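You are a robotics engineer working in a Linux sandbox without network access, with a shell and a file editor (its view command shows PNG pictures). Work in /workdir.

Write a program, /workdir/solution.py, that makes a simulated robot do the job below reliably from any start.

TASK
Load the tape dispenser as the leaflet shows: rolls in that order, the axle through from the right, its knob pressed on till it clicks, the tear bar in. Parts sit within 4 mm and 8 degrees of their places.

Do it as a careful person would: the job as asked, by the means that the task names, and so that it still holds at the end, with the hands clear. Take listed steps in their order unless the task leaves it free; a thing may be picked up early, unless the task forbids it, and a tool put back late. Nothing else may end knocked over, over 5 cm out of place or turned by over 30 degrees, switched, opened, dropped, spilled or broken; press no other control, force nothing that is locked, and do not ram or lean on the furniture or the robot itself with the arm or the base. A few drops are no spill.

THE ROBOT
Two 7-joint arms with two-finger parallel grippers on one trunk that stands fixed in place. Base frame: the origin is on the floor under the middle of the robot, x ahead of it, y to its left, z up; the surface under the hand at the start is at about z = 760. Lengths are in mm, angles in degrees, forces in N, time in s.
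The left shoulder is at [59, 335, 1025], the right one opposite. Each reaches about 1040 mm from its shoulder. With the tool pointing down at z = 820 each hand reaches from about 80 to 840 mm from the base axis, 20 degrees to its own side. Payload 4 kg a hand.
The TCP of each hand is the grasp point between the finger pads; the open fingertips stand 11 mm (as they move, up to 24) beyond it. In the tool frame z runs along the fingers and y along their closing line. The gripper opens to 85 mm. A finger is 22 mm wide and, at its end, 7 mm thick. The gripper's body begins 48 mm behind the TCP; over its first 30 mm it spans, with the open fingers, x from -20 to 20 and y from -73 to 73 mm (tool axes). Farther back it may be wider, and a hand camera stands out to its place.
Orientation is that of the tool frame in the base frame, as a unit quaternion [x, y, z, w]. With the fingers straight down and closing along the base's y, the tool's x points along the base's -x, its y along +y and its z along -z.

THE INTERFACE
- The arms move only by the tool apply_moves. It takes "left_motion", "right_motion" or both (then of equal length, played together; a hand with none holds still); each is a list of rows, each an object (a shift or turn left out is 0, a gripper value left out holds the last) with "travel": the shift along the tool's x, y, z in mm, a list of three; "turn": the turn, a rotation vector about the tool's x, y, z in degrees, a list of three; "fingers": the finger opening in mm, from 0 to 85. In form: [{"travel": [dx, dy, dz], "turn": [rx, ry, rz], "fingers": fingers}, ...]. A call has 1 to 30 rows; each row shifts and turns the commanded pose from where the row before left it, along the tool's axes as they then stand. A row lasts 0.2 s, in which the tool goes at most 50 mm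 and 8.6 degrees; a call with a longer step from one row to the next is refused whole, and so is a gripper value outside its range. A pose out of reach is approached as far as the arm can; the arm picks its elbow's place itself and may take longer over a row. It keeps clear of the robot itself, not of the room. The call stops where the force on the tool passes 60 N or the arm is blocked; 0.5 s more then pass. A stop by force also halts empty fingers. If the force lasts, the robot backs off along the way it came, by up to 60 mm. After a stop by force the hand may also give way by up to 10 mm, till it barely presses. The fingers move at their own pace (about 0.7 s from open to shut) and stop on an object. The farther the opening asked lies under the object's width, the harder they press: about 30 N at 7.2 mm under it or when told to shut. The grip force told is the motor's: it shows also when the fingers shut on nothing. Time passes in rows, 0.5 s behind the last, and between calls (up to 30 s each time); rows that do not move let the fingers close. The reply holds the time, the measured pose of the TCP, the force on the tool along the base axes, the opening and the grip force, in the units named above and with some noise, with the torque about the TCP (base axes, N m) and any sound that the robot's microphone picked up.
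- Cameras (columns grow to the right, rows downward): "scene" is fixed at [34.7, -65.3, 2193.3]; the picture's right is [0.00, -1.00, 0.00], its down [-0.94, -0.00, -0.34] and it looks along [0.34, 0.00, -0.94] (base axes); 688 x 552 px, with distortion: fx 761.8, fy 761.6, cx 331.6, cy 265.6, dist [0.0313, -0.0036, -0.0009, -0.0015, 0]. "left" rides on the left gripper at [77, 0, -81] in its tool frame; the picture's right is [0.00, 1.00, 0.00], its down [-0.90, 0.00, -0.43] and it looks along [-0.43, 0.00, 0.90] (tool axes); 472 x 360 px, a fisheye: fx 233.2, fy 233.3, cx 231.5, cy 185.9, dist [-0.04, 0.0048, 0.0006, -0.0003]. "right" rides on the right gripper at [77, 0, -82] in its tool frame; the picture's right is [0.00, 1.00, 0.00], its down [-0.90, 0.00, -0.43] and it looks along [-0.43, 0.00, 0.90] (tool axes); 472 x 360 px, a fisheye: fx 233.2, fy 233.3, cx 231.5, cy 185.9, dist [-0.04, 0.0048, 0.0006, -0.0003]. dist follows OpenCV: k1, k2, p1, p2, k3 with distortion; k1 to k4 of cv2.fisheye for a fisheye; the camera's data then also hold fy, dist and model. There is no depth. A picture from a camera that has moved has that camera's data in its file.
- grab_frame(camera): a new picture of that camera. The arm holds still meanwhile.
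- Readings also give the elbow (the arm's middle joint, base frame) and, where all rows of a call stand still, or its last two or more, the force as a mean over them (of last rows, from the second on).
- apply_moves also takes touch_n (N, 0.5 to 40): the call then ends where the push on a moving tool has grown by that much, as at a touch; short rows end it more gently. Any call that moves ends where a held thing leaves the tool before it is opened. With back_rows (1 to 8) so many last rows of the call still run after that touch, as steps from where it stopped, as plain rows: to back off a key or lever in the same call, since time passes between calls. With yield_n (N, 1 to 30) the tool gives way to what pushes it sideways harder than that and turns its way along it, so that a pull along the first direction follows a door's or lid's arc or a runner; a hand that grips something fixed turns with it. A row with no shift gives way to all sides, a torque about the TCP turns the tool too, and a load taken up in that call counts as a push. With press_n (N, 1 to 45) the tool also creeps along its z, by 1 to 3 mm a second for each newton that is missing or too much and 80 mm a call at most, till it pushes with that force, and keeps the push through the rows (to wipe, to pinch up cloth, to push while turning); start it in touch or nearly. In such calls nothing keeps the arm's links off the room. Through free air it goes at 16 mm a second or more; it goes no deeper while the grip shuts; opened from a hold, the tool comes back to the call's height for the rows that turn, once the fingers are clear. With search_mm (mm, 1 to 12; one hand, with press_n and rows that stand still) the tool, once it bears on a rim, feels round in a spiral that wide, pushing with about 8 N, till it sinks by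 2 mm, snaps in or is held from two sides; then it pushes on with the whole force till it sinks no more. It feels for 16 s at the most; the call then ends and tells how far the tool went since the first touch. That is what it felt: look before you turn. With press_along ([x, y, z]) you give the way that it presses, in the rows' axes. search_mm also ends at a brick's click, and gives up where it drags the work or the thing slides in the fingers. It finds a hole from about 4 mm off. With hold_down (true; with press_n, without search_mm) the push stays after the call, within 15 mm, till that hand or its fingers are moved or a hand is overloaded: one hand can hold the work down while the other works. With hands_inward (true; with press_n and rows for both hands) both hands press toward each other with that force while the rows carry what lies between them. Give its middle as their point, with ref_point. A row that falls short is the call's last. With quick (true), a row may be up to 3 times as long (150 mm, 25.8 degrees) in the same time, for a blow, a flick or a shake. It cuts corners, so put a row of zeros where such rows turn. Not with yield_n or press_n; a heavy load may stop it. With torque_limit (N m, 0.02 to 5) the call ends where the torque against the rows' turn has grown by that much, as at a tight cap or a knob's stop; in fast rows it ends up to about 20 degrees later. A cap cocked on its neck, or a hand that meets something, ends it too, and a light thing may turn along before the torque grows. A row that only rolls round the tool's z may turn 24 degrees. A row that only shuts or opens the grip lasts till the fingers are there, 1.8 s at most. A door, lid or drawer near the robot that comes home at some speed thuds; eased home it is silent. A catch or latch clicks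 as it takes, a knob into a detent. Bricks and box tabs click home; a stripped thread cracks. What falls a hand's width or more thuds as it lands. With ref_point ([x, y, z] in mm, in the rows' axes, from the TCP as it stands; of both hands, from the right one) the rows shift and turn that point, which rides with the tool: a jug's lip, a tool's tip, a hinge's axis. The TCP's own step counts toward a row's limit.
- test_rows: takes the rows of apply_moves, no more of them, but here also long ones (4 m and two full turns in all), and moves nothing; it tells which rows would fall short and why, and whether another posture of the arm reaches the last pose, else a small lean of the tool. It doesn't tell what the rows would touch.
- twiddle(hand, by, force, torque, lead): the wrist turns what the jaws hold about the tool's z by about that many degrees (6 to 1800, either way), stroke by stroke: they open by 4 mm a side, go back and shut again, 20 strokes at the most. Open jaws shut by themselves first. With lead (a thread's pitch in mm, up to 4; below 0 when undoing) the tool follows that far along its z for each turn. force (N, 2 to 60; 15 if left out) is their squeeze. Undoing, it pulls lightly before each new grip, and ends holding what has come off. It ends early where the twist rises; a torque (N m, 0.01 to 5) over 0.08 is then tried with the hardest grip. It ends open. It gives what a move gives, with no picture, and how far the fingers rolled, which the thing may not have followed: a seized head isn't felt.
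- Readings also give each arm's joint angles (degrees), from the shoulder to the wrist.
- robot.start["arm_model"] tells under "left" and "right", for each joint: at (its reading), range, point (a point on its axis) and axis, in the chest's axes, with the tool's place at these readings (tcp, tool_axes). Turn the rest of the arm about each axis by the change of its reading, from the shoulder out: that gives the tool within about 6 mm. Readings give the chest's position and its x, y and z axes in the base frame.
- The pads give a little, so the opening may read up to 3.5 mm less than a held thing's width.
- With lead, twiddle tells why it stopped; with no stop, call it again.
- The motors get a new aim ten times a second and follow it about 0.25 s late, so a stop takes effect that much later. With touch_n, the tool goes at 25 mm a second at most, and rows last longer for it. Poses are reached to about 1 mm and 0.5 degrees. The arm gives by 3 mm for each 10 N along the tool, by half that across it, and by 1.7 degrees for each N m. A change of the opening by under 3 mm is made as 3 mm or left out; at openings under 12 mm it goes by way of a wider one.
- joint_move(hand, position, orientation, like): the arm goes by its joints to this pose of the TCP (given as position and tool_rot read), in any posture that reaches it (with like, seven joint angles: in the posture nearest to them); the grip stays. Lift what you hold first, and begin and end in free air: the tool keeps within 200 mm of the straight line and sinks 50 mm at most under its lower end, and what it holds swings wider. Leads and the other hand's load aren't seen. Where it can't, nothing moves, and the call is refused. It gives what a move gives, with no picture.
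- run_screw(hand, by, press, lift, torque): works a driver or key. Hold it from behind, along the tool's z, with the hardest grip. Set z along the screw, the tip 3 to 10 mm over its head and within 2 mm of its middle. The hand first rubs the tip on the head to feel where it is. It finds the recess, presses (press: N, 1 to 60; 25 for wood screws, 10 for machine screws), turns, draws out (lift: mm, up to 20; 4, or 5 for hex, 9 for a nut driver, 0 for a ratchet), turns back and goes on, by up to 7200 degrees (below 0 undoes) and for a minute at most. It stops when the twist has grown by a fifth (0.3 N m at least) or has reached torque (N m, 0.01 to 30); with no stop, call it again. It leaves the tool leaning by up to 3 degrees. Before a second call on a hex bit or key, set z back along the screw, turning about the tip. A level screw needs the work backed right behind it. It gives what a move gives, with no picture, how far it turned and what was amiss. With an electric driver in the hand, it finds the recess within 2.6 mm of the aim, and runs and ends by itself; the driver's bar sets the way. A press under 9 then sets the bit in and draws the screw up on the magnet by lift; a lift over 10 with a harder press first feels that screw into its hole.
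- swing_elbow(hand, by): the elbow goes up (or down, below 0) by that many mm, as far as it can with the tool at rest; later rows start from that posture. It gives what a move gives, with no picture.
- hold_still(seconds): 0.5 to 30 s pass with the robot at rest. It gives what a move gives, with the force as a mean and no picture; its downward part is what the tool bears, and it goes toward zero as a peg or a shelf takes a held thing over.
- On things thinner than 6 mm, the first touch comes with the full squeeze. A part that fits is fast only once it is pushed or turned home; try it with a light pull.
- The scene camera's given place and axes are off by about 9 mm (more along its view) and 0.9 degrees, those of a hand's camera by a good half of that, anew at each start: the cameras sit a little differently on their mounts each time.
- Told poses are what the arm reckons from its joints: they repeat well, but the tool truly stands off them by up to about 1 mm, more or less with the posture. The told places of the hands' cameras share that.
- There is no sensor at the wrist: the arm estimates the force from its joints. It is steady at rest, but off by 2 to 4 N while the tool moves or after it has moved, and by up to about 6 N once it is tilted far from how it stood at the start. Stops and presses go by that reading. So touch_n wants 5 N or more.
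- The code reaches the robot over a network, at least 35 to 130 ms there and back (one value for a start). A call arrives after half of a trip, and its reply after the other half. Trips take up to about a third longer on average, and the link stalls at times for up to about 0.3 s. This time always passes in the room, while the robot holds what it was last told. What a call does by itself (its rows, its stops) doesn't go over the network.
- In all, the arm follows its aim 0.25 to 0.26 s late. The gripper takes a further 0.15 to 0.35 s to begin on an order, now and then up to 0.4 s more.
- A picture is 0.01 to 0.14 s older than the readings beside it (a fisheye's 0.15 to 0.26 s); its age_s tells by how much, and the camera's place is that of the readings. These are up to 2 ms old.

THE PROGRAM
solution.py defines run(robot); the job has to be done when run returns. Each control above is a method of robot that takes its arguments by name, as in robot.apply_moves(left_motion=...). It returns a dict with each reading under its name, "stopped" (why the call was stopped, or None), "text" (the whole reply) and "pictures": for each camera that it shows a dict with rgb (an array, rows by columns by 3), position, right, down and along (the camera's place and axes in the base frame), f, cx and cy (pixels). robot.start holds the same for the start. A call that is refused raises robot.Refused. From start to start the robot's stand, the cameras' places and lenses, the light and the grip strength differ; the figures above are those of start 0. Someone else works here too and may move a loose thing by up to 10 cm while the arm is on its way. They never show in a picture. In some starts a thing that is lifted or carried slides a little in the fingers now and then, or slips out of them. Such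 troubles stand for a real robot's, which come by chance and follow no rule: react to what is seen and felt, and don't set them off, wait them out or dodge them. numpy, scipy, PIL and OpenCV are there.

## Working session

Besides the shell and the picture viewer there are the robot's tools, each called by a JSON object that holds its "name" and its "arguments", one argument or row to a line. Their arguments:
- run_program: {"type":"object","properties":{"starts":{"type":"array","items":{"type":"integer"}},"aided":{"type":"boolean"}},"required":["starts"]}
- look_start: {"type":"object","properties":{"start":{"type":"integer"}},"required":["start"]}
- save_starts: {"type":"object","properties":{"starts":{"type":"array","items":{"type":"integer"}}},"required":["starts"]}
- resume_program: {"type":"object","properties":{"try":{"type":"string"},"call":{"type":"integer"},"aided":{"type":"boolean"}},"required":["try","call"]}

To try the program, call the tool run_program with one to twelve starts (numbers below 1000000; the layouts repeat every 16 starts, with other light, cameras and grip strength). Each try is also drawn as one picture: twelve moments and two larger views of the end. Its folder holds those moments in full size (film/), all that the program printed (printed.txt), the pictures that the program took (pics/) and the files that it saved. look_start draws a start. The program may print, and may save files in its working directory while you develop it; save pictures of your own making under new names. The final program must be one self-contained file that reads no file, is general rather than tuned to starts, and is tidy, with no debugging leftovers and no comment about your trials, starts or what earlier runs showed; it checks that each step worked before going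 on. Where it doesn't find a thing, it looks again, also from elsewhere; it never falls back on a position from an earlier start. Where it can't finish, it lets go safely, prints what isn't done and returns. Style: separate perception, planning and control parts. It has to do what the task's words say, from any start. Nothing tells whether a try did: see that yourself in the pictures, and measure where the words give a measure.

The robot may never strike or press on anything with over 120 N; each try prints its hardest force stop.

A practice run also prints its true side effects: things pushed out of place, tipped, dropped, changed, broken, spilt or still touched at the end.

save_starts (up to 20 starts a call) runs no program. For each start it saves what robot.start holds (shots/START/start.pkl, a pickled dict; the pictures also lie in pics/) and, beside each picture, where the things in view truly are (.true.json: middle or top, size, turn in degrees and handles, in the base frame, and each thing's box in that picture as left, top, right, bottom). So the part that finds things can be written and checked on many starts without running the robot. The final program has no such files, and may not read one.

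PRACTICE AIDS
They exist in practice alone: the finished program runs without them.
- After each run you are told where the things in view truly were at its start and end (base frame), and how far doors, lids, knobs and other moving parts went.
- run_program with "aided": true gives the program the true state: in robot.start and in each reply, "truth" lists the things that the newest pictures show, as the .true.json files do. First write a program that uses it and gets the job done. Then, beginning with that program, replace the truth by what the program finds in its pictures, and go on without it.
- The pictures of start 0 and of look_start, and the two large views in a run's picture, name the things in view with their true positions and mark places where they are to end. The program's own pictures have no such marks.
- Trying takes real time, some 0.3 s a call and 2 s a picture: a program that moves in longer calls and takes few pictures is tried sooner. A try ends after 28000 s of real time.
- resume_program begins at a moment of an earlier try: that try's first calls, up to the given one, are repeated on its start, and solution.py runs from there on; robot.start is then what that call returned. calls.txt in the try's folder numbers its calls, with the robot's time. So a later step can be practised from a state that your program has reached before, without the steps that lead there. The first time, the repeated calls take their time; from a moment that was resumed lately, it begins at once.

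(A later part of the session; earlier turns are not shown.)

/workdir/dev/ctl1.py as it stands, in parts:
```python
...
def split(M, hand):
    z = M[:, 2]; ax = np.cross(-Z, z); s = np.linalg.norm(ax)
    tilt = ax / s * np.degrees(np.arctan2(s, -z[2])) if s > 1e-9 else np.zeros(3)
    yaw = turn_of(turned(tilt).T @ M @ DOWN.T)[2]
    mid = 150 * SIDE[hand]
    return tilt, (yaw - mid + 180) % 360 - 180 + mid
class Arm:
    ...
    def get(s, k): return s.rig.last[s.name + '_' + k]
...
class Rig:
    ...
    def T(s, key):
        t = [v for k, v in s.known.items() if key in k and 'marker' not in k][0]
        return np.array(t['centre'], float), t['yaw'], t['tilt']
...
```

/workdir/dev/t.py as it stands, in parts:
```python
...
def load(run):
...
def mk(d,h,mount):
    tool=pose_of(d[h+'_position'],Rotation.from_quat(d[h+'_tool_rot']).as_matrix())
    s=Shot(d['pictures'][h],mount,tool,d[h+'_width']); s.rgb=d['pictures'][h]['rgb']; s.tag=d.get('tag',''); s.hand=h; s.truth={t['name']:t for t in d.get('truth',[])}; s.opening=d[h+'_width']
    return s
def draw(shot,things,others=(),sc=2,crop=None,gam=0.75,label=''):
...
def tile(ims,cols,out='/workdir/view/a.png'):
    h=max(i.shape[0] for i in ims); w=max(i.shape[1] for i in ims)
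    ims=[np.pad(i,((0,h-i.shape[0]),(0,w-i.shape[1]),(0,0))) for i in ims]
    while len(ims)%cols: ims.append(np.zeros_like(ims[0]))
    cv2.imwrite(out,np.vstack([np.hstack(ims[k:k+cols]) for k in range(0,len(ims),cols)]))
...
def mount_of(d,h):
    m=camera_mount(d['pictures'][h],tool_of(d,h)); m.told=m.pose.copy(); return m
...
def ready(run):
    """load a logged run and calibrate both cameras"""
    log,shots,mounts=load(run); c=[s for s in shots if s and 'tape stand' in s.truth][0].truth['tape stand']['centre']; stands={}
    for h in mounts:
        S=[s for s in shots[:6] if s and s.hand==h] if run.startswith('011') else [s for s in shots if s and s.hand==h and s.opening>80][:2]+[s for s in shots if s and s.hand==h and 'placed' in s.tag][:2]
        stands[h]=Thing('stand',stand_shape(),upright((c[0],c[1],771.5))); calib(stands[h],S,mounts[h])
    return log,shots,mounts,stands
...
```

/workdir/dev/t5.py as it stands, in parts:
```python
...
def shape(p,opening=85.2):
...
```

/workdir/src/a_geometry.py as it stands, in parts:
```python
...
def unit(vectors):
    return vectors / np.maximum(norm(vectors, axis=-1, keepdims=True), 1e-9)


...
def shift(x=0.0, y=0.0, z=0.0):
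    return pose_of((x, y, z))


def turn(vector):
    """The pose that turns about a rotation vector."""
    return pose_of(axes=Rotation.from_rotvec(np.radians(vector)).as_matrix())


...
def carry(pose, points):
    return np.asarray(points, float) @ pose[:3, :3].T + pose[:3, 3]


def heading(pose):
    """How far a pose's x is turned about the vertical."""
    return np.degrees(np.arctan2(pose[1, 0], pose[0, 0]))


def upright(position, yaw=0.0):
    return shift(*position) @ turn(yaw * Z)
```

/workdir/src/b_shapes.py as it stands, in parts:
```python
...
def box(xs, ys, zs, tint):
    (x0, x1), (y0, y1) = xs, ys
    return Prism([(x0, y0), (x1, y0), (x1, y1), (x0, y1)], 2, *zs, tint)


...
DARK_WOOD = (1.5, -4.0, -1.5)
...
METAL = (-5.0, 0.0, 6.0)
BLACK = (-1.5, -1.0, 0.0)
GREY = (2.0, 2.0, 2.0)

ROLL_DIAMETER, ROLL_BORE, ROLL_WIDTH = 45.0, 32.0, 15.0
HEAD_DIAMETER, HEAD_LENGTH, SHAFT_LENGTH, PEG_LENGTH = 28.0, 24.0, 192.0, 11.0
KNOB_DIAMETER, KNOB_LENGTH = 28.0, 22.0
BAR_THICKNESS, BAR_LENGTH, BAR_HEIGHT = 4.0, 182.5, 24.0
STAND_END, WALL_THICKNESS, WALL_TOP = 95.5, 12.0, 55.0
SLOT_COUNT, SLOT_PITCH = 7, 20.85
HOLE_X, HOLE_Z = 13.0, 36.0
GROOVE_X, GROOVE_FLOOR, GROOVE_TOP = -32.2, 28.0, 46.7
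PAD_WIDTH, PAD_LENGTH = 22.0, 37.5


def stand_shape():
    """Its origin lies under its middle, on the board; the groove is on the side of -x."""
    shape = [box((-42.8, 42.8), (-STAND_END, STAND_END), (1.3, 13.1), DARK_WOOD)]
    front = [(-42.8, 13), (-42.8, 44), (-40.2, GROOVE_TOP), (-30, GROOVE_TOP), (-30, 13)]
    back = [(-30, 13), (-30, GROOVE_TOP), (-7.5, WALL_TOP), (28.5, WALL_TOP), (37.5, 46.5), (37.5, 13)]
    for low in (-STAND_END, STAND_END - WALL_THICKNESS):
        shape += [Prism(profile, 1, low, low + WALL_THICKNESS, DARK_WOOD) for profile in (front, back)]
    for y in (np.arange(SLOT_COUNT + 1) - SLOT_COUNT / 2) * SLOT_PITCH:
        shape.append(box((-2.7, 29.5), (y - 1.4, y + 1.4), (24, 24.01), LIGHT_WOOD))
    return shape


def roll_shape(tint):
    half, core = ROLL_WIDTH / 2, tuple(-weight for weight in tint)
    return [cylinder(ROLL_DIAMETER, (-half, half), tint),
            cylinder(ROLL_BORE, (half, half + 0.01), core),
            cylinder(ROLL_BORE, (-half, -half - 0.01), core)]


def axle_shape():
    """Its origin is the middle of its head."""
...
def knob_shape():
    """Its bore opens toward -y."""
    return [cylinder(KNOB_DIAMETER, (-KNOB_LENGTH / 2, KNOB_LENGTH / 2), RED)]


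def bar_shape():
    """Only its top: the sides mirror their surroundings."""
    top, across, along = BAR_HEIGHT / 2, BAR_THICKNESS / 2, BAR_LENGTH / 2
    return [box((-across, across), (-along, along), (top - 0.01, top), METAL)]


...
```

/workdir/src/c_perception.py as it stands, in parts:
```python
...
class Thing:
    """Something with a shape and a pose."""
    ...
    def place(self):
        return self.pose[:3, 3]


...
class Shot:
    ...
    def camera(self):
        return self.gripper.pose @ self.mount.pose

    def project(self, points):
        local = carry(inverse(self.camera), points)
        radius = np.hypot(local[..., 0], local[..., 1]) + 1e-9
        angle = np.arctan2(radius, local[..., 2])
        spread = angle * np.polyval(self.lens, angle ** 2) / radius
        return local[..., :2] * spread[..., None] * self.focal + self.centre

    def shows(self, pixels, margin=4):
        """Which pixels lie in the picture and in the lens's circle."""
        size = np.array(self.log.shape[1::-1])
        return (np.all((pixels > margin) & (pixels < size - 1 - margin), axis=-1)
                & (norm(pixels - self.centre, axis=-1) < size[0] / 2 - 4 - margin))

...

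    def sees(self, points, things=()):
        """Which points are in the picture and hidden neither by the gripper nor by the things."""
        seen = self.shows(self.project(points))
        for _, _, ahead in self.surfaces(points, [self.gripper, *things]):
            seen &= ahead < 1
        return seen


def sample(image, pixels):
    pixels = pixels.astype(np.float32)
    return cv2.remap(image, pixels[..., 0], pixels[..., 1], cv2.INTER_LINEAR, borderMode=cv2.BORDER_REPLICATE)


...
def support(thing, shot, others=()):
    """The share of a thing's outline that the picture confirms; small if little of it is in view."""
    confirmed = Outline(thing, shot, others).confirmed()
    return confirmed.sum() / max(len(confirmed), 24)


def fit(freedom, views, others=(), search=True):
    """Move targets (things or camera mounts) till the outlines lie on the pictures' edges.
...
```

View /workdir/view/a.png

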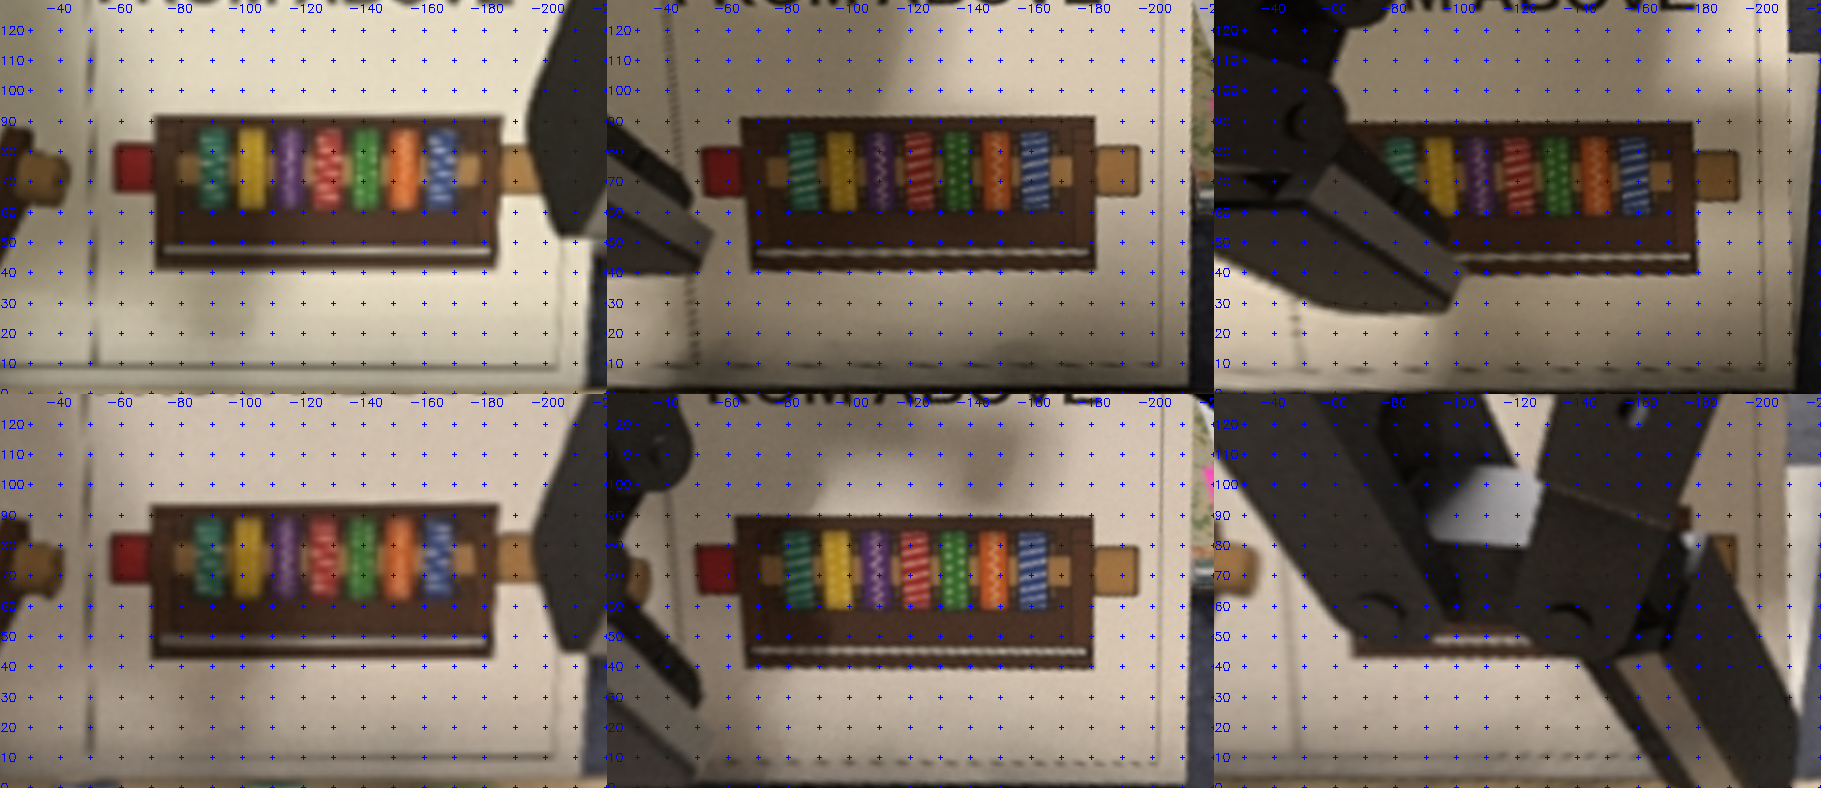

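```bash
cd /workdir; python3 - <<'E'
s=open('src/c_perception.py').read()
a=s.index('    def sees(self'); b=s.index('def sample(')
s=s[:a]+'''    def uncovered(self, things=()):
        """A mask of the pixels that show neither the gripper nor one of the things."""
        rows, columns = np.indices(self.log.shape[:2])
        mask = self.shows(np.stack([columns, rows], axis=-1), 1).astype(np.float32)
        for thing in [self.gripper, *things]:
            for prism in thing.shape:
                pixels = self.project(carry(thing.pose, prism.points)).round().astype(np.int32)
                cv2.fillConvexPoly(mask, cv2.convexHull(pixels), 0)
        return cv2.erode(mask, np.ones((3, 3)), borderValue=0)

    def colours(self, points, things=()):
        """The log colours at those of the points that are in free view."""
        pixels = self.project(points).reshape(1, -1, 2)
        return sample(self.log, pixels)[sample(self.uncovered(things), pixels) > 0.5]


'''+s[b:]
s=s.replace("angle = np.arctan2(radius, local[..., 2])","angle = np.minimum(np.arctan2(radius, local[..., 2]), 1.8)")
open('src/c_perception.py','w').write(s)
s=open('src/b_shapes.py').read()
s=s.replace("PAD_WIDTH, PAD_LENGTH","BOARD_SIZE, BOARD_THICKNESS = (210.0, 800.0), 11.5\nPRINT_SCALE, LEAFLET_SLOPE = 0.6, 54.0\nPAD_WIDTH, PAD_LENGTH",1)
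s=s.replace("RED = ","PALE_WOOD = (2.0, 1.0, -1.0)\nRED = ",1)
s=s.replace("def stand_shape",'''def plate(size, z, tint):
    across, along = np.divide(size, 2)
    return box((-across, across), (-along, along), (z - 0.01, z), tint)


def stand_shape''',1)
s=s.replace('''    top, across, along = BAR_HEIGHT / 2, BAR_THICKNESS / 2, BAR_LENGTH / 2
    return [box((-across, across), (-along, along), (top - 0.01, top), METAL)]''','''    return [plate((BAR_THICKNESS, BAR_LENGTH), BAR_HEIGHT / 2, METAL)]''')
open('src/b_shapes.py','w').write(s)
E
cat > src/d_finding.py <<'E'

# ----------------------------------------------------------------------------------------------
# Perception: finding the parts and reading the leaflet
# ----------------------------------------------------------------------------------------------

def grid(xs, ys, z=0.0):
    xs, ys = np.meshgrid(xs, ys, indexing='ij')
    return np.stack([xs, ys, np.full(xs.shape, z)], axis=-1)


def blobs(shots, levels, masks, plane, extent, size, yaws, count):
    """Poses in a plane at which a rectangle of that size stands out in the level images, best first."""
    pitch = float(np.clip(min(size) / 8, 2, 6))
    inner = np.maximum(np.round(np.divide(size, 2 * pitch) - 0.5).astype(int), 0)
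    margin, found = 3, []
    for yaw in yaws:
        frame = plane @ turn(yaw * Z)
        half = np.abs(turn(yaw * Z)[:2, :2].T) @ extent + np.divide(size, 2) + (margin + 1) * pitch
        points = grid(*(np.arange(-h, h, pitch) for h in half))
        total = weight = 0
        for shot, level, mask in zip(shots, levels, masks):
            pixels = shot.project(carry(frame, points))
            seen = sample(mask, pixels)
            total, weight = total + seen * sample(level, pixels), weight + seen
        seen = np.minimum(weight, 1)
        level = total / (weight + 1e-6) * seen

        def mean(reach, offset=(0, 0)):
            window = (2 * int(reach[1]) + 1, 2 * int(reach[0]) + 1)
            share, value = (np.roll(cv2.blur(image, window), offset, (0, 1)) for image in (seen, level))
            return value / (share + 1e-3), share

        inside, visible = mean(inner)
        steps = []
        for reach, offset in (((1, inner[1]), (inner[0] + margin, 0)), ((inner[0], 1), (0, inner[1] + margin))):
            for sign in (-1, 1):
                outside, share = mean(reach, np.multiply(offset, sign))
                steps.append((inside - outside) * np.minimum(2 * share, 1))
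        score = (np.minimum(*steps[:2]) + np.mean(steps, axis=0)) * np.clip(2.5 * visible - 1, 0, 1)
        score[np.any(np.abs(carry(turn(yaw * Z), points)[..., :2]) > extent, axis=-1)] = 0
        peaks = np.argwhere((score > 0.15) & (score >= cv2.dilate(score, np.ones((7, 7)))))
        found += [(score[i, j], frame @ shift(*points[i, j])) for i, j in peaks]
    poses = []
    for _, pose in sorted(found, key=lambda blob: -blob[0]):
        if len(poses) < count and all(norm(pose[:3, 3] - other[:3, 3]) > 20 for other in poses):
            poses.append(pose)
    return poses


def chroma(colours):
    """Log colours without their brightness."""
    return colours - np.mean(colours, axis=-1, keepdims=True)


def strongest(colours):
    """The colour of patterned tape: that of its part least like white."""
    whiteness = colours.min(1) - 2 * norm(chroma(colours), axis=1)
    return np.median(colours[whiteness <= np.percentile(whiteness, 40)], axis=0)
E
cat > dev/t9.py <<'E'
exec(open('/workdir/dev/t.py').read())
ims=[]
for k in range(16):
    st=pickle.load(open(f'/workdir/shots/{k}/start.pkl','rb')); S=[mk(st,h,mount_of(st,h)) for h in ('left','right')]
    import json; tr={}
    for f in glob.glob(f'/workdir/shots/{k}/**/*.true.json',recursive=True):
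        j=json.load(open(f)); j=j if isinstance(j,list) else j.get('things',j)
        tr.update({t['name']:t for t in j})
    t0=time.time(); masks=[s.uncovered() for s in S]
    board=Thing('board',[plate(BOARD_SIZE,0,PALE_WOOD)])
    lv=[s.log@np.float32(PALE_WOOD) for s in S]
    P=blobs(S,lv,masks,shift(600,0,771.5),(300,400),BOARD_SIZE,range(-15,16,3),3); t1=time.time()
    res=[]
    for p in P:
        board.pose=p; fit({board:(15,25,6,0,0,3)},[(board,s) for s in S]); res.append((np.mean([support(board,s) for s in S]),board.pose))
    q,board.pose=max(res,key=lambda r:r[0]); t2=time.time()
    stand=Thing('stand',stand_shape())
    lv=[np.clip((s.log-np.median(s.colours(carry(board.pose,grid(np.arange(-95,96,10),np.arange(-390,391,10)))),0))@np.float32(DARK_WOOD),-1,3) for s in S]
    Q=blobs(S,lv,masks,board.pose@shift(z=20),(130,400),(85,191),range(-90,90,10),3); t3=time.time(); rs=[]
    for p in Q:
        stand.pose=p@shift(z=-20); fit({stand:(15,15,8,0,0,8)},[(stand,s) for s in S]); rs.append((np.mean([support(stand,s) for s in S]),stand.pose))
    q2,stand.pose=max(rs,key=lambda r:r[0])
    print(k,np.round([r[0] for r in res],2),board.place-tr['tape project board']['centre'],round(heading(board.pose),1),'|',np.round([r[0] for r in rs],2),stand.place-tr['tape stand']['centre'],round(heading(stand.pose),1),np.round([t1-t0,t2-t1,t3-t2,time.time()-t3],2))
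    if k in (2,4,8): ims+=[draw(s,[board,stand],sc=1.3) for s in S]
tile(ims,3)
E
python3 dev/t9.py
```

```text
0 [0.68 0.58 0.59] [-2.54 -1.57 -4.25] -0.3 | [0.66 0.37 0.18] [ -4.89   0.14 -20.67] 0.1 [0.31 0.44 0.35 0.38]
1 [0.63 0.49 0.47] [  2.92  -3.49 -21.72] -0.2 | [0.57 0.35 0.21] [  3.67  -4.84 -34.59] 0.8 [0.24 0.36 0.19 0.34]
2 [0.33 0.35 0.35] [  17.24 -101.03  -38.66] -0.3 | [0.29 0.24 0.21] [  8.01 -17.44 -55.16] -2.9 [0.22 0.32 0.18 0.35]
3 [0.59 0.49 0.49] [ -2.09   1.93 -10.1 ] -0.9 | [0.69 0.31 0.13] [ -0.76  -1.7  -32.87] -0.2 [0.24 0.37 0.2  0.33]
4 [0.46 0.42 0.43] [-12.29 -24.6    9.03] -0.8 | [0.51 0.38 0.38] [-11.78 -12.59 -14.47] -0.5 [0.23 0.32 0.18 0.27]
5 [0.64 0.52 0.53] [ -1.93   4.77 -10.53] -0.2 | [0.63 0.45 0.22] [  0.56   1.9  -32.75] 0.3 [0.22 0.32 0.18 0.33]
6 [0.65 0.54 0.54] [ 2.69 -1.76 -9.23] 0.1 | [0.61 0.46 0.61] [ -0.99   4.75 -22.11] -0.4 [0.22 0.36 0.17 0.34]
7 [0.72 0.61 0.6 ] [-0.06 -1.68 -9.6 ] 0.2 | [0.67 0.33 0.18] [ -2.22  -1.17 -27.25] 0.2 [0.29 0.4  0.2  0.37]
8 [0.6  0.53 0.53] [-0.21 -3.04 -6.59] -0.4 | [0.55 0.28 0.16] [ -1.04  -5.09 -24.48] -0.2 [0.25 0.36 0.2  0.3 ]
9 [0.74 0.63 0.64] [ -2.76   0.81 -10.64] 0.2 | [0.67 0.39 0.22] [ -1.99  -2.49 -33.45] 0.0 [0.25 0.38 0.2  0.38]
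10 [0.5 0.5 0.4] [-4.17  0.41  2.76] 0.5 | [0.36 0.23 0.19] [-11.8   25.21 -20.18] -0.9 [0.25 0.35 0.21 0.32]
11 [0.65 0.54 0.65] [1.02 5.88 0.87] -0.3 | [0.54 0.32 0.19] [  4.79  -3.01 -26.42] -0.2 [0.25 0.36 0.2  0.35]
12 [0.72 0.61 0.61] [ -0.96   1.08 -13.68] -0.1 | [0.67 0.35 0.47] [  0.81  -1.1  -37.47] -0.2 [0.25 0.35 0.2  0.31]
13 [0.61 0.61 0.57] [ -0.71 -10.85  -3.36] -0.4 | [0.44 0.52 0.3 ] [  3.56  -6.34 -33.  ] -0.2 [0.24 0.33 0.19 0.32]Traceback (most recent call last):
  File "/workdir/dev/t9.py", line 23, in <module>
    print(k,np.round([r[0] for r in res],2),board.place-tr['tape project board']['centre'],round(heading(board.pose),1),'|',np.round([r[0] for r in rs],2),stand.place-tr['tape stand']['centre'],round(heading(stand.pose),1),np.round([t1-t0,t2-t1,t3-t2,time.time()-t3],2))
                                                                                                                                                                       ~~^^^^^^^^^^^^^^
KeyError: 'tape stand'
```

View /workdir/view/a.png

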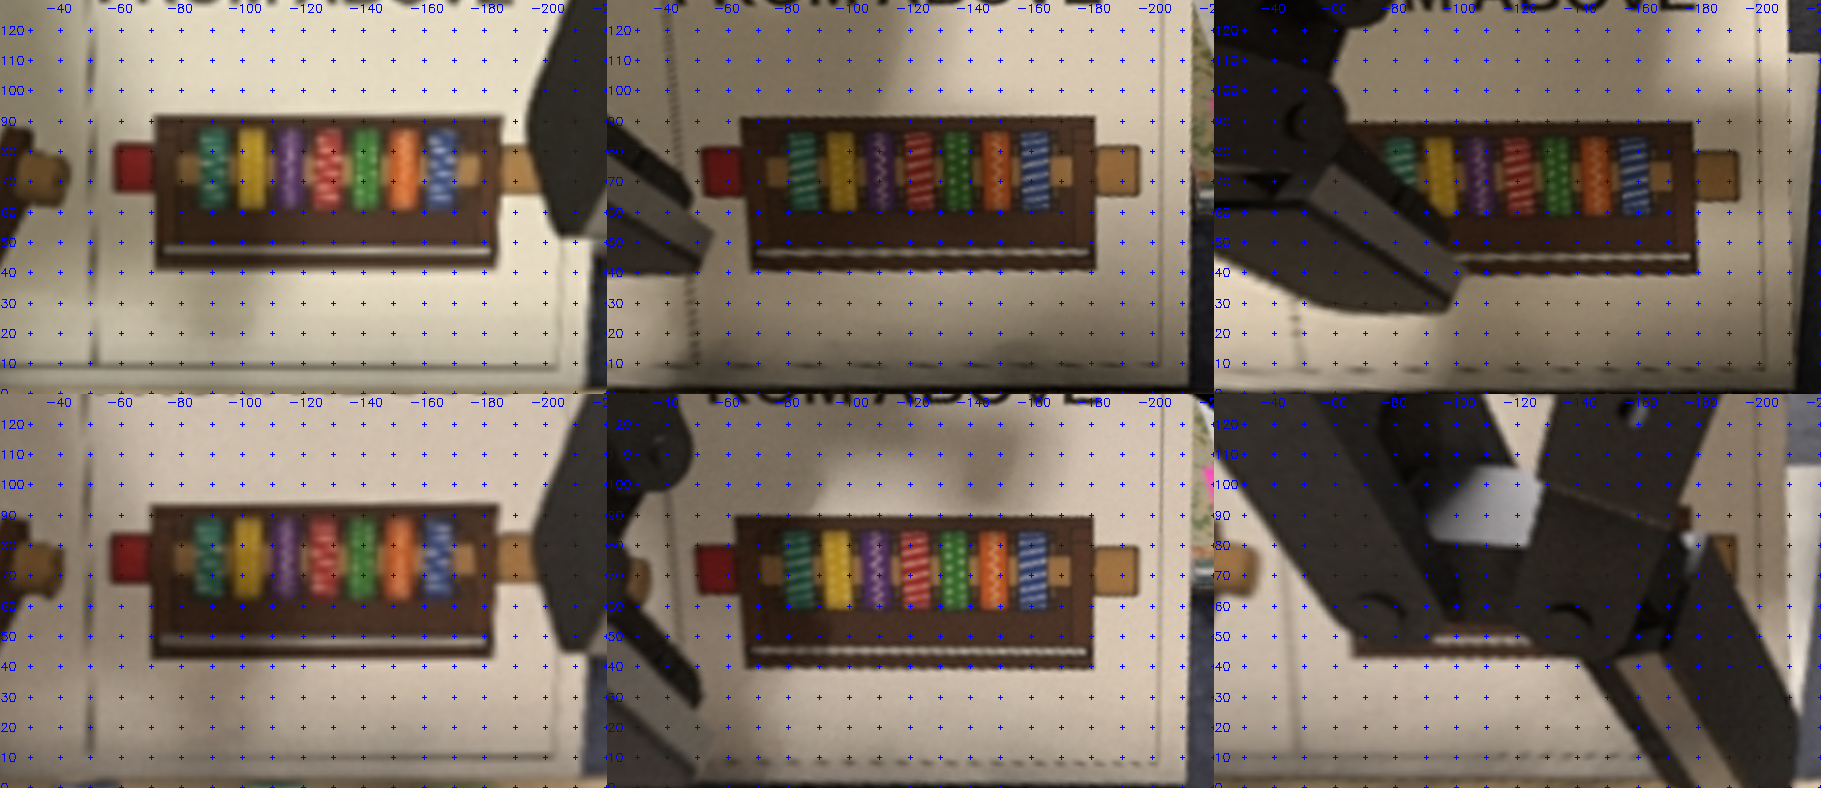

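```bash
cd /workdir; python3 - <<'E'
s=open('src/d_finding.py').read()
a=s.index('def chroma')
s=s[:a]+'''def chroma(colours):
    """Log colours without their brightness."""
    return colours - np.mean(colours, axis=-1, keepdims=True)


def tape_colour(colours):
    """The colour of patterned tape: that of its part least like white."""
    whiteness = colours.min(1) - 2 * norm(chroma(colours + BOARD_COLOUR), axis=1)
    return np.median(colours[whiteness <= np.percentile(whiteness, 40)], axis=0)


def tape_tint(colour):
    direction = colour - 0.75 * colour.mean()
    return tuple(4 * direction / (direction @ direction) ** 0.75)


def colour_gap(one, other):
    """How unlike two tape colours are; hue counts most, as print and shade change the rest."""
    def features(colour):
        hue = chroma(colour + BOARD_COLOUR)
        return np.r_[hue / np.hypot(norm(hue), 0.25), 0.3 * norm(hue), 0.25 * colour.max()]
    return norm(features(one) - features(other))


class Part(Thing):
    """A thing that can be searched for. From above it covers its footprint, whose middle lies at
    middle in its own frame; at rest its origin is height above the surface."""

    def __init__(self, name, shape, footprint, height, middle=(0, 0, 0), colour=None):
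        super().__init__(name, shape)
        self.footprint, self.height, self.middle, self.colour = footprint, height, np.array(middle, float), colour


def new_roll(colour):
    return Part('roll', roll_shape(tape_tint(colour)), (ROLL_DIAMETER - 4, ROLL_WIDTH + 6), ROLL_DIAMETER / 2,
                colour=colour)


class Scene:
    """What is known of the board and the parts."""

    def __init__(self):
        self.board = Part('board', [plate(BOARD_SIZE, 0, PALE_WOOD)], BOARD_SIZE, 0)
        self.stand = Part('stand', stand_shape(), (85, 2 * STAND_END), 0, middle=(0, 0, 20))
        self.axle = Part('axle', axle_shape(), (19, HEAD_LENGTH + SHAFT_LENGTH), 24.8, middle=(0, SHAFT_LENGTH / 2, 0))
        self.knob = Part('knob', knob_shape(), (KNOB_DIAMETER, KNOB_LENGTH + 4), KNOB_DIAMETER / 2)
        self.bar = Part('tear bar', bar_shape(), (6, BAR_LENGTH), BAR_HEIGHT / 2, middle=(0, 0, BAR_HEIGHT / 2))
        self.rolls = []

    def parts(self, *but):
        """The parts whose poses are known."""
        every = [self.stand, self.axle, self.knob, self.bar, *self.rolls]
        return [part for part in every if part.pose is not None and part not in but]

    def board_colour(self, shot):
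        """The board's log colour in a shot; other colours are taken relative to it."""
        across, along = np.divide(BOARD_SIZE, 2) - 8
        points = carry(self.board.pose, grid(np.arange(-across, across, 8), np.arange(-along, along, 8)))
        colours = shot.colours(points, self.parts())
        if len(colours) < 10:
            colours = shot.log.reshape(-1, 3)
        return np.median(colours[colours.sum(1) >= np.median(colours.sum(1))], axis=0)

    def colour_of(self, roll, shot):
        """The colour of the tape where a roll stands, or None if it is hidden."""
        angles, ys = np.meshgrid(np.radians(np.arange(0, 360, 8)), np.linspace(-5, 5, 5))
        outward = np.stack([np.cos(angles), 0 * ys, np.sin(angles)], axis=-1).reshape(-1, 3)
        points = carry(roll.pose, outward * ROLL_DIAMETER / 2 + ys.reshape(-1, 1) * Y)
        facing = np.sum(unit(shot.camera[:3, 3] - points) * (outward @ roll.pose[:3, :3].T), axis=1) > 0.25
        colours = shot.colours(points[facing]) if facing.any() else []
        return tape_colour(colours - self.board_colour(shot)) if len(colours) > 10 else None

    def settle_on(self, part, shot, poses, spread):
        """Fit a part from each of the poses; gives the supports and fitted poses, best first."""
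        before, results = part.pose, []
        for part.pose in poses:
            fit({part: spread}, [(part, shot)], self.parts())
            results.append((support(part, shot, self.parts()), part.pose))
        part.pose = before
        return sorted(results, key=lambda result: -result[0])

    def candidates(self, part, shot, centre, extent, yaws, count):
        """Poses at rest near centre where the shot shows something of the part's colour and size."""
        tint = np.float32(part.shape[0].tint)
        level = np.clip((shot.log - self.board_colour(shot)) @ tint, -1, 3)
        plane = upright((*centre[:2], self.board.place[2] + part.height + part.middle[2]), heading(self.board.pose))
        found = blobs([shot], [level], [shot.uncovered(self.parts(part))], plane, extent, part.footprint, yaws, count)
        return [pose @ shift(*-part.middle) for pose in found]

    def find_rolls(self, shot):
        """Add the rolls that the shot shows on the board and that are not yet known."""
        colours = shot.log - self.board_colour(shot)
        level = np.minimum(4 * norm(chroma(colours), axis=2) + np.maximum(-colours.max(2) - 0.4, 0) * 2, 2)
        plane = self.board.pose @ shift(z=ROLL_DIAMETER / 2)
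        inner = np.divide(BOARD_SIZE, 2) - 8
        for pose in blobs([shot], [level], [shot.uncovered(self.parts())], plane, inner, (41, 21), [0], 14):
            colours = shot.colours(carry(pose, grid(np.arange(-16, 17, 2), np.arange(-8, 9, 2))))
            if len(colours) < 60 or any(norm(pose[:3, 3] - part.place) < 22 for part in self.parts()):
                continue
            roll = new_roll(tape_colour(colours - self.board_colour(shot)))
            quality, roll.pose = self.settle_on(roll, shot, [pose], (8, 10, 0, 0, 0, 12))[0]
            colour = self.colour_of(roll, shot)
            print('   cand', roll.place, round(quality, 2), colour)
            if quality > 0.5 and colour is not None:
                self.rolls.append(new_roll(colour))
                self.rolls[-1].pose = roll.pose

    def read_leaflet(self, shot):
        """The rolls in the order, from left to right, of the leaflet's picture from above; or None."""
        footprint = np.multiply(self.stand.footprint, PRINT_SCALE)
        panel = Part('panel', [plate(footprint, 0, PRINT)], footprint, 0)
        slope = self.board.pose @ shift(BOARD_SIZE[0] / 2 + 4, 0, -BOARD_THICKNESS) @ turn(-LEAFLET_SLOPE * Y)
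        level = shot.log @ np.float32(PRINT)
        poses = blobs([shot], [level], [shot.uncovered()], slope @ shift(x=130), (130, 600), footprint, [0], 4)
        readings = []
        for quality, pose in self.settle_on(panel, shot, poses, (8, 8, 12, 0, 0, 3)):
            patches = [shot.colours(carry(pose, PRINT_SCALE * grid(HOLE_X + np.arange(-17, 18, 2), y + np.arange(-4, 5))))
                       for y in SLOT_YS]
            if quality < 0.6 or min(map(len, patches)) < 50:
                continue
            printed = [tape_colour(patch - self.board_colour(shot)) for patch in patches]
            gaps = np.array([[colour_gap(colour, roll.colour) for roll in self.rolls] for colour in printed])
            slots, chosen = linear_sum_assignment(gaps)
            readings.append((gaps[slots, chosen].max(), quality, chosen, gaps))
        return readings
'''
open('src/d_finding.py','w').write(s)
s=open('src/b_shapes.py').read()
s=s.replace("GREY = (2.0, 2.0, 2.0)","GREY = (2.0, 2.0, 2.0)\nPRINT = (-0.5, -1.0, -1.0)\nBOARD_COLOUR = np.array([0.17, 0.05, -0.22])")
s=s.replace("HOLE_X, HOLE_Z","SLOT_YS = ((SLOT_COUNT - 1) / 2 - np.arange(SLOT_COUNT)) * SLOT_PITCH\nHOLE_X, HOLE_Z",1)
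open('src/b_shapes.py','w').write(s)
E
cat > dev/t10.py <<'E'
exec(open('/workdir/dev/t.py').read())
ims=[]
for k in range(1,9):
    log,shots,mounts,stands=ready(f'011_start{k}'); T={}
    for s in shots[:6]: T.update(s.truth)
    sc=Scene(); sc.stand.pose=stands['left'].pose; b=T['tape project board']['centre']; sc.board.pose=upright((b[0],b[1],sc.stand.place[2]))
    def name(p): return min(T,key=lambda n:norm(np.array(T[n]['centre'])-p)).split()[0]
    s=shots[0]; t0=time.time(); out=[]
    for part,s,key,sp in ((sc.knob,shots[0],'red axle knob',(8,8,0,0,0,15)),(sc.bar,shots[1],'tear bar',(8,15,0,0,0,4)),(sc.axle,shots[3],'wooden axle',(8,15,0,0,0,3))):
        P=sc.candidates(part,s,sc.board.place,(105,400),[0] if part is sc.knob else range(-9,10,3),4); r=sc.settle_on(part,s,P,sp)
        if r:
            part.pose=r[0][1]; out.append(f"{key[-4:]} {np.round([q for q,_ in r],2)} {carry(part.pose,[0,101.5*(part is sc.axle),0])-T[key]['centre']} {heading(part.pose):.1f}")
    print(k,*out,round(time.time()-t0,2),sep=' | '); t0=time.time()
    import io,contextlib; f=io.StringIO()
    with contextlib.redirect_stdout(f): sc.find_rolls(shots[0])
    print('  q',[l.split(']')[1].split()[0] for l in f.getvalue().splitlines()],round(time.time()-t0,2))
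    print('  ',[(name(r.place),(r.place-T[name(r.place)+' tape roll']['centre'])[:2].round(1).tolist()) for r in sc.rolls if name(r.place)+' tape roll' in T][:5])
    for g,q,ch,gaps in sc.read_leaflet(shots[0]):
        srt=np.sort(gaps,1); print('  ',round(g,2),round(q,2),[name(sc.rolls[c].place) for c in ch],srt[:,0],srt[:,1])
    ims.append(draw(shots[0],sc.parts(sc.stand),sc.parts(),sc=1.5)[:330])
tile(ims[:6],2)
E
python3 dev/t10.py
```

```text
1 | knob [0.76 0.33 0.28 0.22] [1.2  1.84 0.76] 0.0 |  bar [0.81 0.72 0.6  0.36] [ 0.22 -0.2   0.76] -0.2 | axle [0.45 0.28 0.28 0.22] [0.72 0.28 0.56] 0.1 | 0.77
  q ['0.76', '0.8', '0.53', '0.48', '0.87', '0.57', '0.44', '0.4', '0.36', '0.22', '0.4', '0.24'] 1.32
   [('purple', [0.5, 1.1]), ('yellow', [2.0, 1.1]), ('red', [0.2, 0.4]), ('black', [-0.3, 0.4]), ('green', [0.8, 1.2])]
   0.74 0.85 ['yellow', 'purple', 'red', 'green', 'black'] [0.79 0.11 0.39 0.1  0.1  0.4  0.81] [1.04 0.79 0.79 0.74 0.81 0.43 1.06]
2 | knob [0.72 0.29 0.27 0.14] [ 0.08  1.55 -0.46] -1.9 |  bar [0.79 0.72 0.64 0.55] [ 0.21  1.27 -0.46] 0.0 | axle [0.53 0.48 0.44 0.35] [ 0.51  1.3  -0.66] 0.1 | 0.67
  q ['0.69', '0.7', '0.54', '0.84', '0.47', '0.53', '0.45', '0.46', '0.37', '0.19', '0.22', '0.32', '0.4'] 1.28
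   [('purple', [0.9, 1.1]), ('yellow', [1.3, 0.7]), ('red', [0.7, 0.8]), ('black', [-0.2, 1.1]), ('green', [0.8, 0.8])]
   0.63 0.81 ['yellow', 'purple', 'red', 'green', 'black'] [0.73 0.11 0.38 0.08 0.07 0.37 0.76] [0.98 0.65 0.95 0.67 0.75 0.41 1.17]
   1.47 0.61 ['yellow', 'green', 'black', 'red', 'purple'] [0.37 0.38 0.36 0.41 0.43 0.42 0.43] [0.66 0.68 0.62 0.72 0.71 0.64 0.72]
3 | knob [0.72 0.26 0.25 0.22] [-0.33  0.8   0.13] 1.4 |  bar [0.84 0.74 0.62 0.29] [ 0.41 -0.81  0.13] -0.1 | axle [0.51 0.32 0.31 0.28] [ 1.04  0.79 -0.07] 0.2 | 0.69
  q ['0.74', '0.8', '0.5', '0.54', '0.87', '0.56', '0.5', '0.37', '0.41', '0.25', '0.26', '0.23', '0.36'] 1.45
   [('purple', [0.7, 0.1]), ('yellow', [1.0, -0.0]), ('red', [-0.4, -0.5]), ('orange', [0.4, -0.2]), ('black', [-0.6, -0.5])]
   0.94 0.87 ['black', 'yellow', 'purple', 'red', 'green', 'orange', 'blue'] [0.72 0.14 0.32 0.1  0.09 0.1  0.16] [0.9  0.31 0.91 0.46 0.8  0.41 0.76]
4 | knob [0.74 0.27 0.27 0.24] [-0.98 -1.53 -0.77] -1.0 |  bar [0.75 0.67 0.61 0.25] [-0.92  0.42 -0.77] -0.3 | axle [0.29 0.22 0.11 0.07] [-12.81 405.94  -0.97] -3.3 | 0.79
  q ['0.56', '0.48', '0.89', '0.6', '0.46', '0.51', '0.39', '0.26', '0.83', '0.82', '0.41', '0.24', '0.29', '0.42'] 1.43
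   [('orange', [-1.1, -0.9]), ('black', [-1.4, -0.1]), ('green', [-1.6, -0.8]), ('blue', [-2.9, -0.9]), ('purple', [-1.2, -0.8])]
   0.83 0.87 ['black', 'yellow', 'purple', 'green', 'orange', 'blue'] [0.7  0.13 0.41 0.42 0.1  0.11 0.22] [0.83 0.3  0.79 0.74 0.81 0.42 0.74]
   1.34 0.68 ['blue', 'black', 'purple', 'orange', 'yellow', 'green'] [0.45 0.31 0.43 0.5  0.5  0.5  0.47] [0.6  0.75 0.67 0.68 0.65 0.64 0.66]
   1.48 0.62 ['purple', 'black', 'yellow', 'blue', 'orange', 'green'] [0.47 0.46 0.41 0.44 0.44 0.39 0.41] [0.64 0.66 0.65 0.68 0.67 0.63 0.69]
5 | knob [0.7  0.31 0.3  0.28] [-0.28  0.76  0.97] -1.4 |  bar [0.83 0.72 0.51 0.27] [0.46 0.04 0.97] -0.0 | axle [0.36 0.33 0.3  0.22] [  1.71 127.83   0.77] 1.7 | 0.91
  q ['0.76', '0.85', '0.49', '0.57', '0.44', '0.87', '0.64', '0.52', '0.56', '0.27', '0.33', '0.37', '0.45'] 1.47
   [('purple', [0.5, -0.1]), ('yellow', [0.4, -0.2]), ('red', [-0.5, -0.5]), ('black', [-0.6, -0.7]), ('green', [-0.5, -0.3])]
   1.01 0.87 ['black', 'yellow', 'purple', 'red', 'green', 'pink', 'blue'] [0.73 0.12 0.29 0.09 0.1  0.44 0.14] [0.85 0.8  0.74 0.32 0.86 0.44 0.83]
6 | knob [0.73 0.32 0.3  0.21] [-0.32  1.77  1.19] -0.6 |  bar [0.81 0.73 0.61 0.53] [ 0.49 -0.91  1.19] -0.5 | axle [0.53 0.33 0.3  0.15] [-1.14  0.73  0.99] -0.2 | 0.68
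  q ['0.74', '0.84', '0.52', '0.56', '0.86', '0.52', '0.48', '0.36', '0.37', '0.31', '0.3', '0.23', '0.32', '0.24'] 1.4
   [('purple', [0.8, 0.9]), ('yellow', [0.9, 0.9]), ('orange', [-0.2, 0.6]), ('red', [-0.1, 0.2]), ('black', [-0.1, 0.1])]
   0.96 0.86 ['black', 'yellow', 'purple', 'red', 'green', 'orange'] [0.66 0.14 0.42 0.03 0.05 0.05 0.76] [0.96 0.31 0.84 0.39 0.77 0.37 1.16]
7 | knob [0.69 0.39 0.23 0.22] [0.02 0.99 1.14] 1.9 |  bar [0.78 0.57 0.48 0.29] [ 1.04 -0.66  1.14] -0.1 | axle [0.49 0.33 0.24 0.23] [1.15 0.4  0.94] 0.3 | 0.72
  q ['0.74', '0.67', '0.49', '0.83', '0.43', '0.44', '0.52', '0.24', '0.17', '0.32', '0.41', '0.25', '0.38'] 1.29
   [('purple', [0.5, 0.8]), ('yellow', [1.7, 0.7]), ('black', [0.9, 0.3]), ('green', [1.2, -0.2])]
   0.65 0.83 ['yellow', 'purple', 'green', 'black'] [0.82 0.1  0.36 0.7  0.1  0.4  0.72] [0.95 0.65 0.93 0.72 0.71 0.65 1.13]
8 | knob [0.62 0.29 0.22 0.22] [-0.47  0.24 -0.81] -3.0 |  bar [0.83 0.67 0.52 0.3 ] [-0.49 -1.01 -0.81] 0.1 | axle [0.48 0.41 0.3  0.29] [-0.53 -0.48 -1.01] 0.5 | 0.67
  q ['0.24', '0.75', '0.48', '0.53', '0.5', '0.87', '0.41', '0.6', '0.49', '0.43', '0.26', '0.22', '0.38', '0.18'] 1.34
   [('purple', [0.1, -1.0]), ('red', [0.3, -0.8]), ('black', [-0.9, -0.5]), ('green', [-0.4, -1.2])]
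   0.78 0.86 ['purple', 'red', 'green', 'black'] [0.63 0.79 0.28 0.11 0.1  0.44 0.75] [0.99 0.84 0.81 0.73 0.94 0.78 1.05]
```

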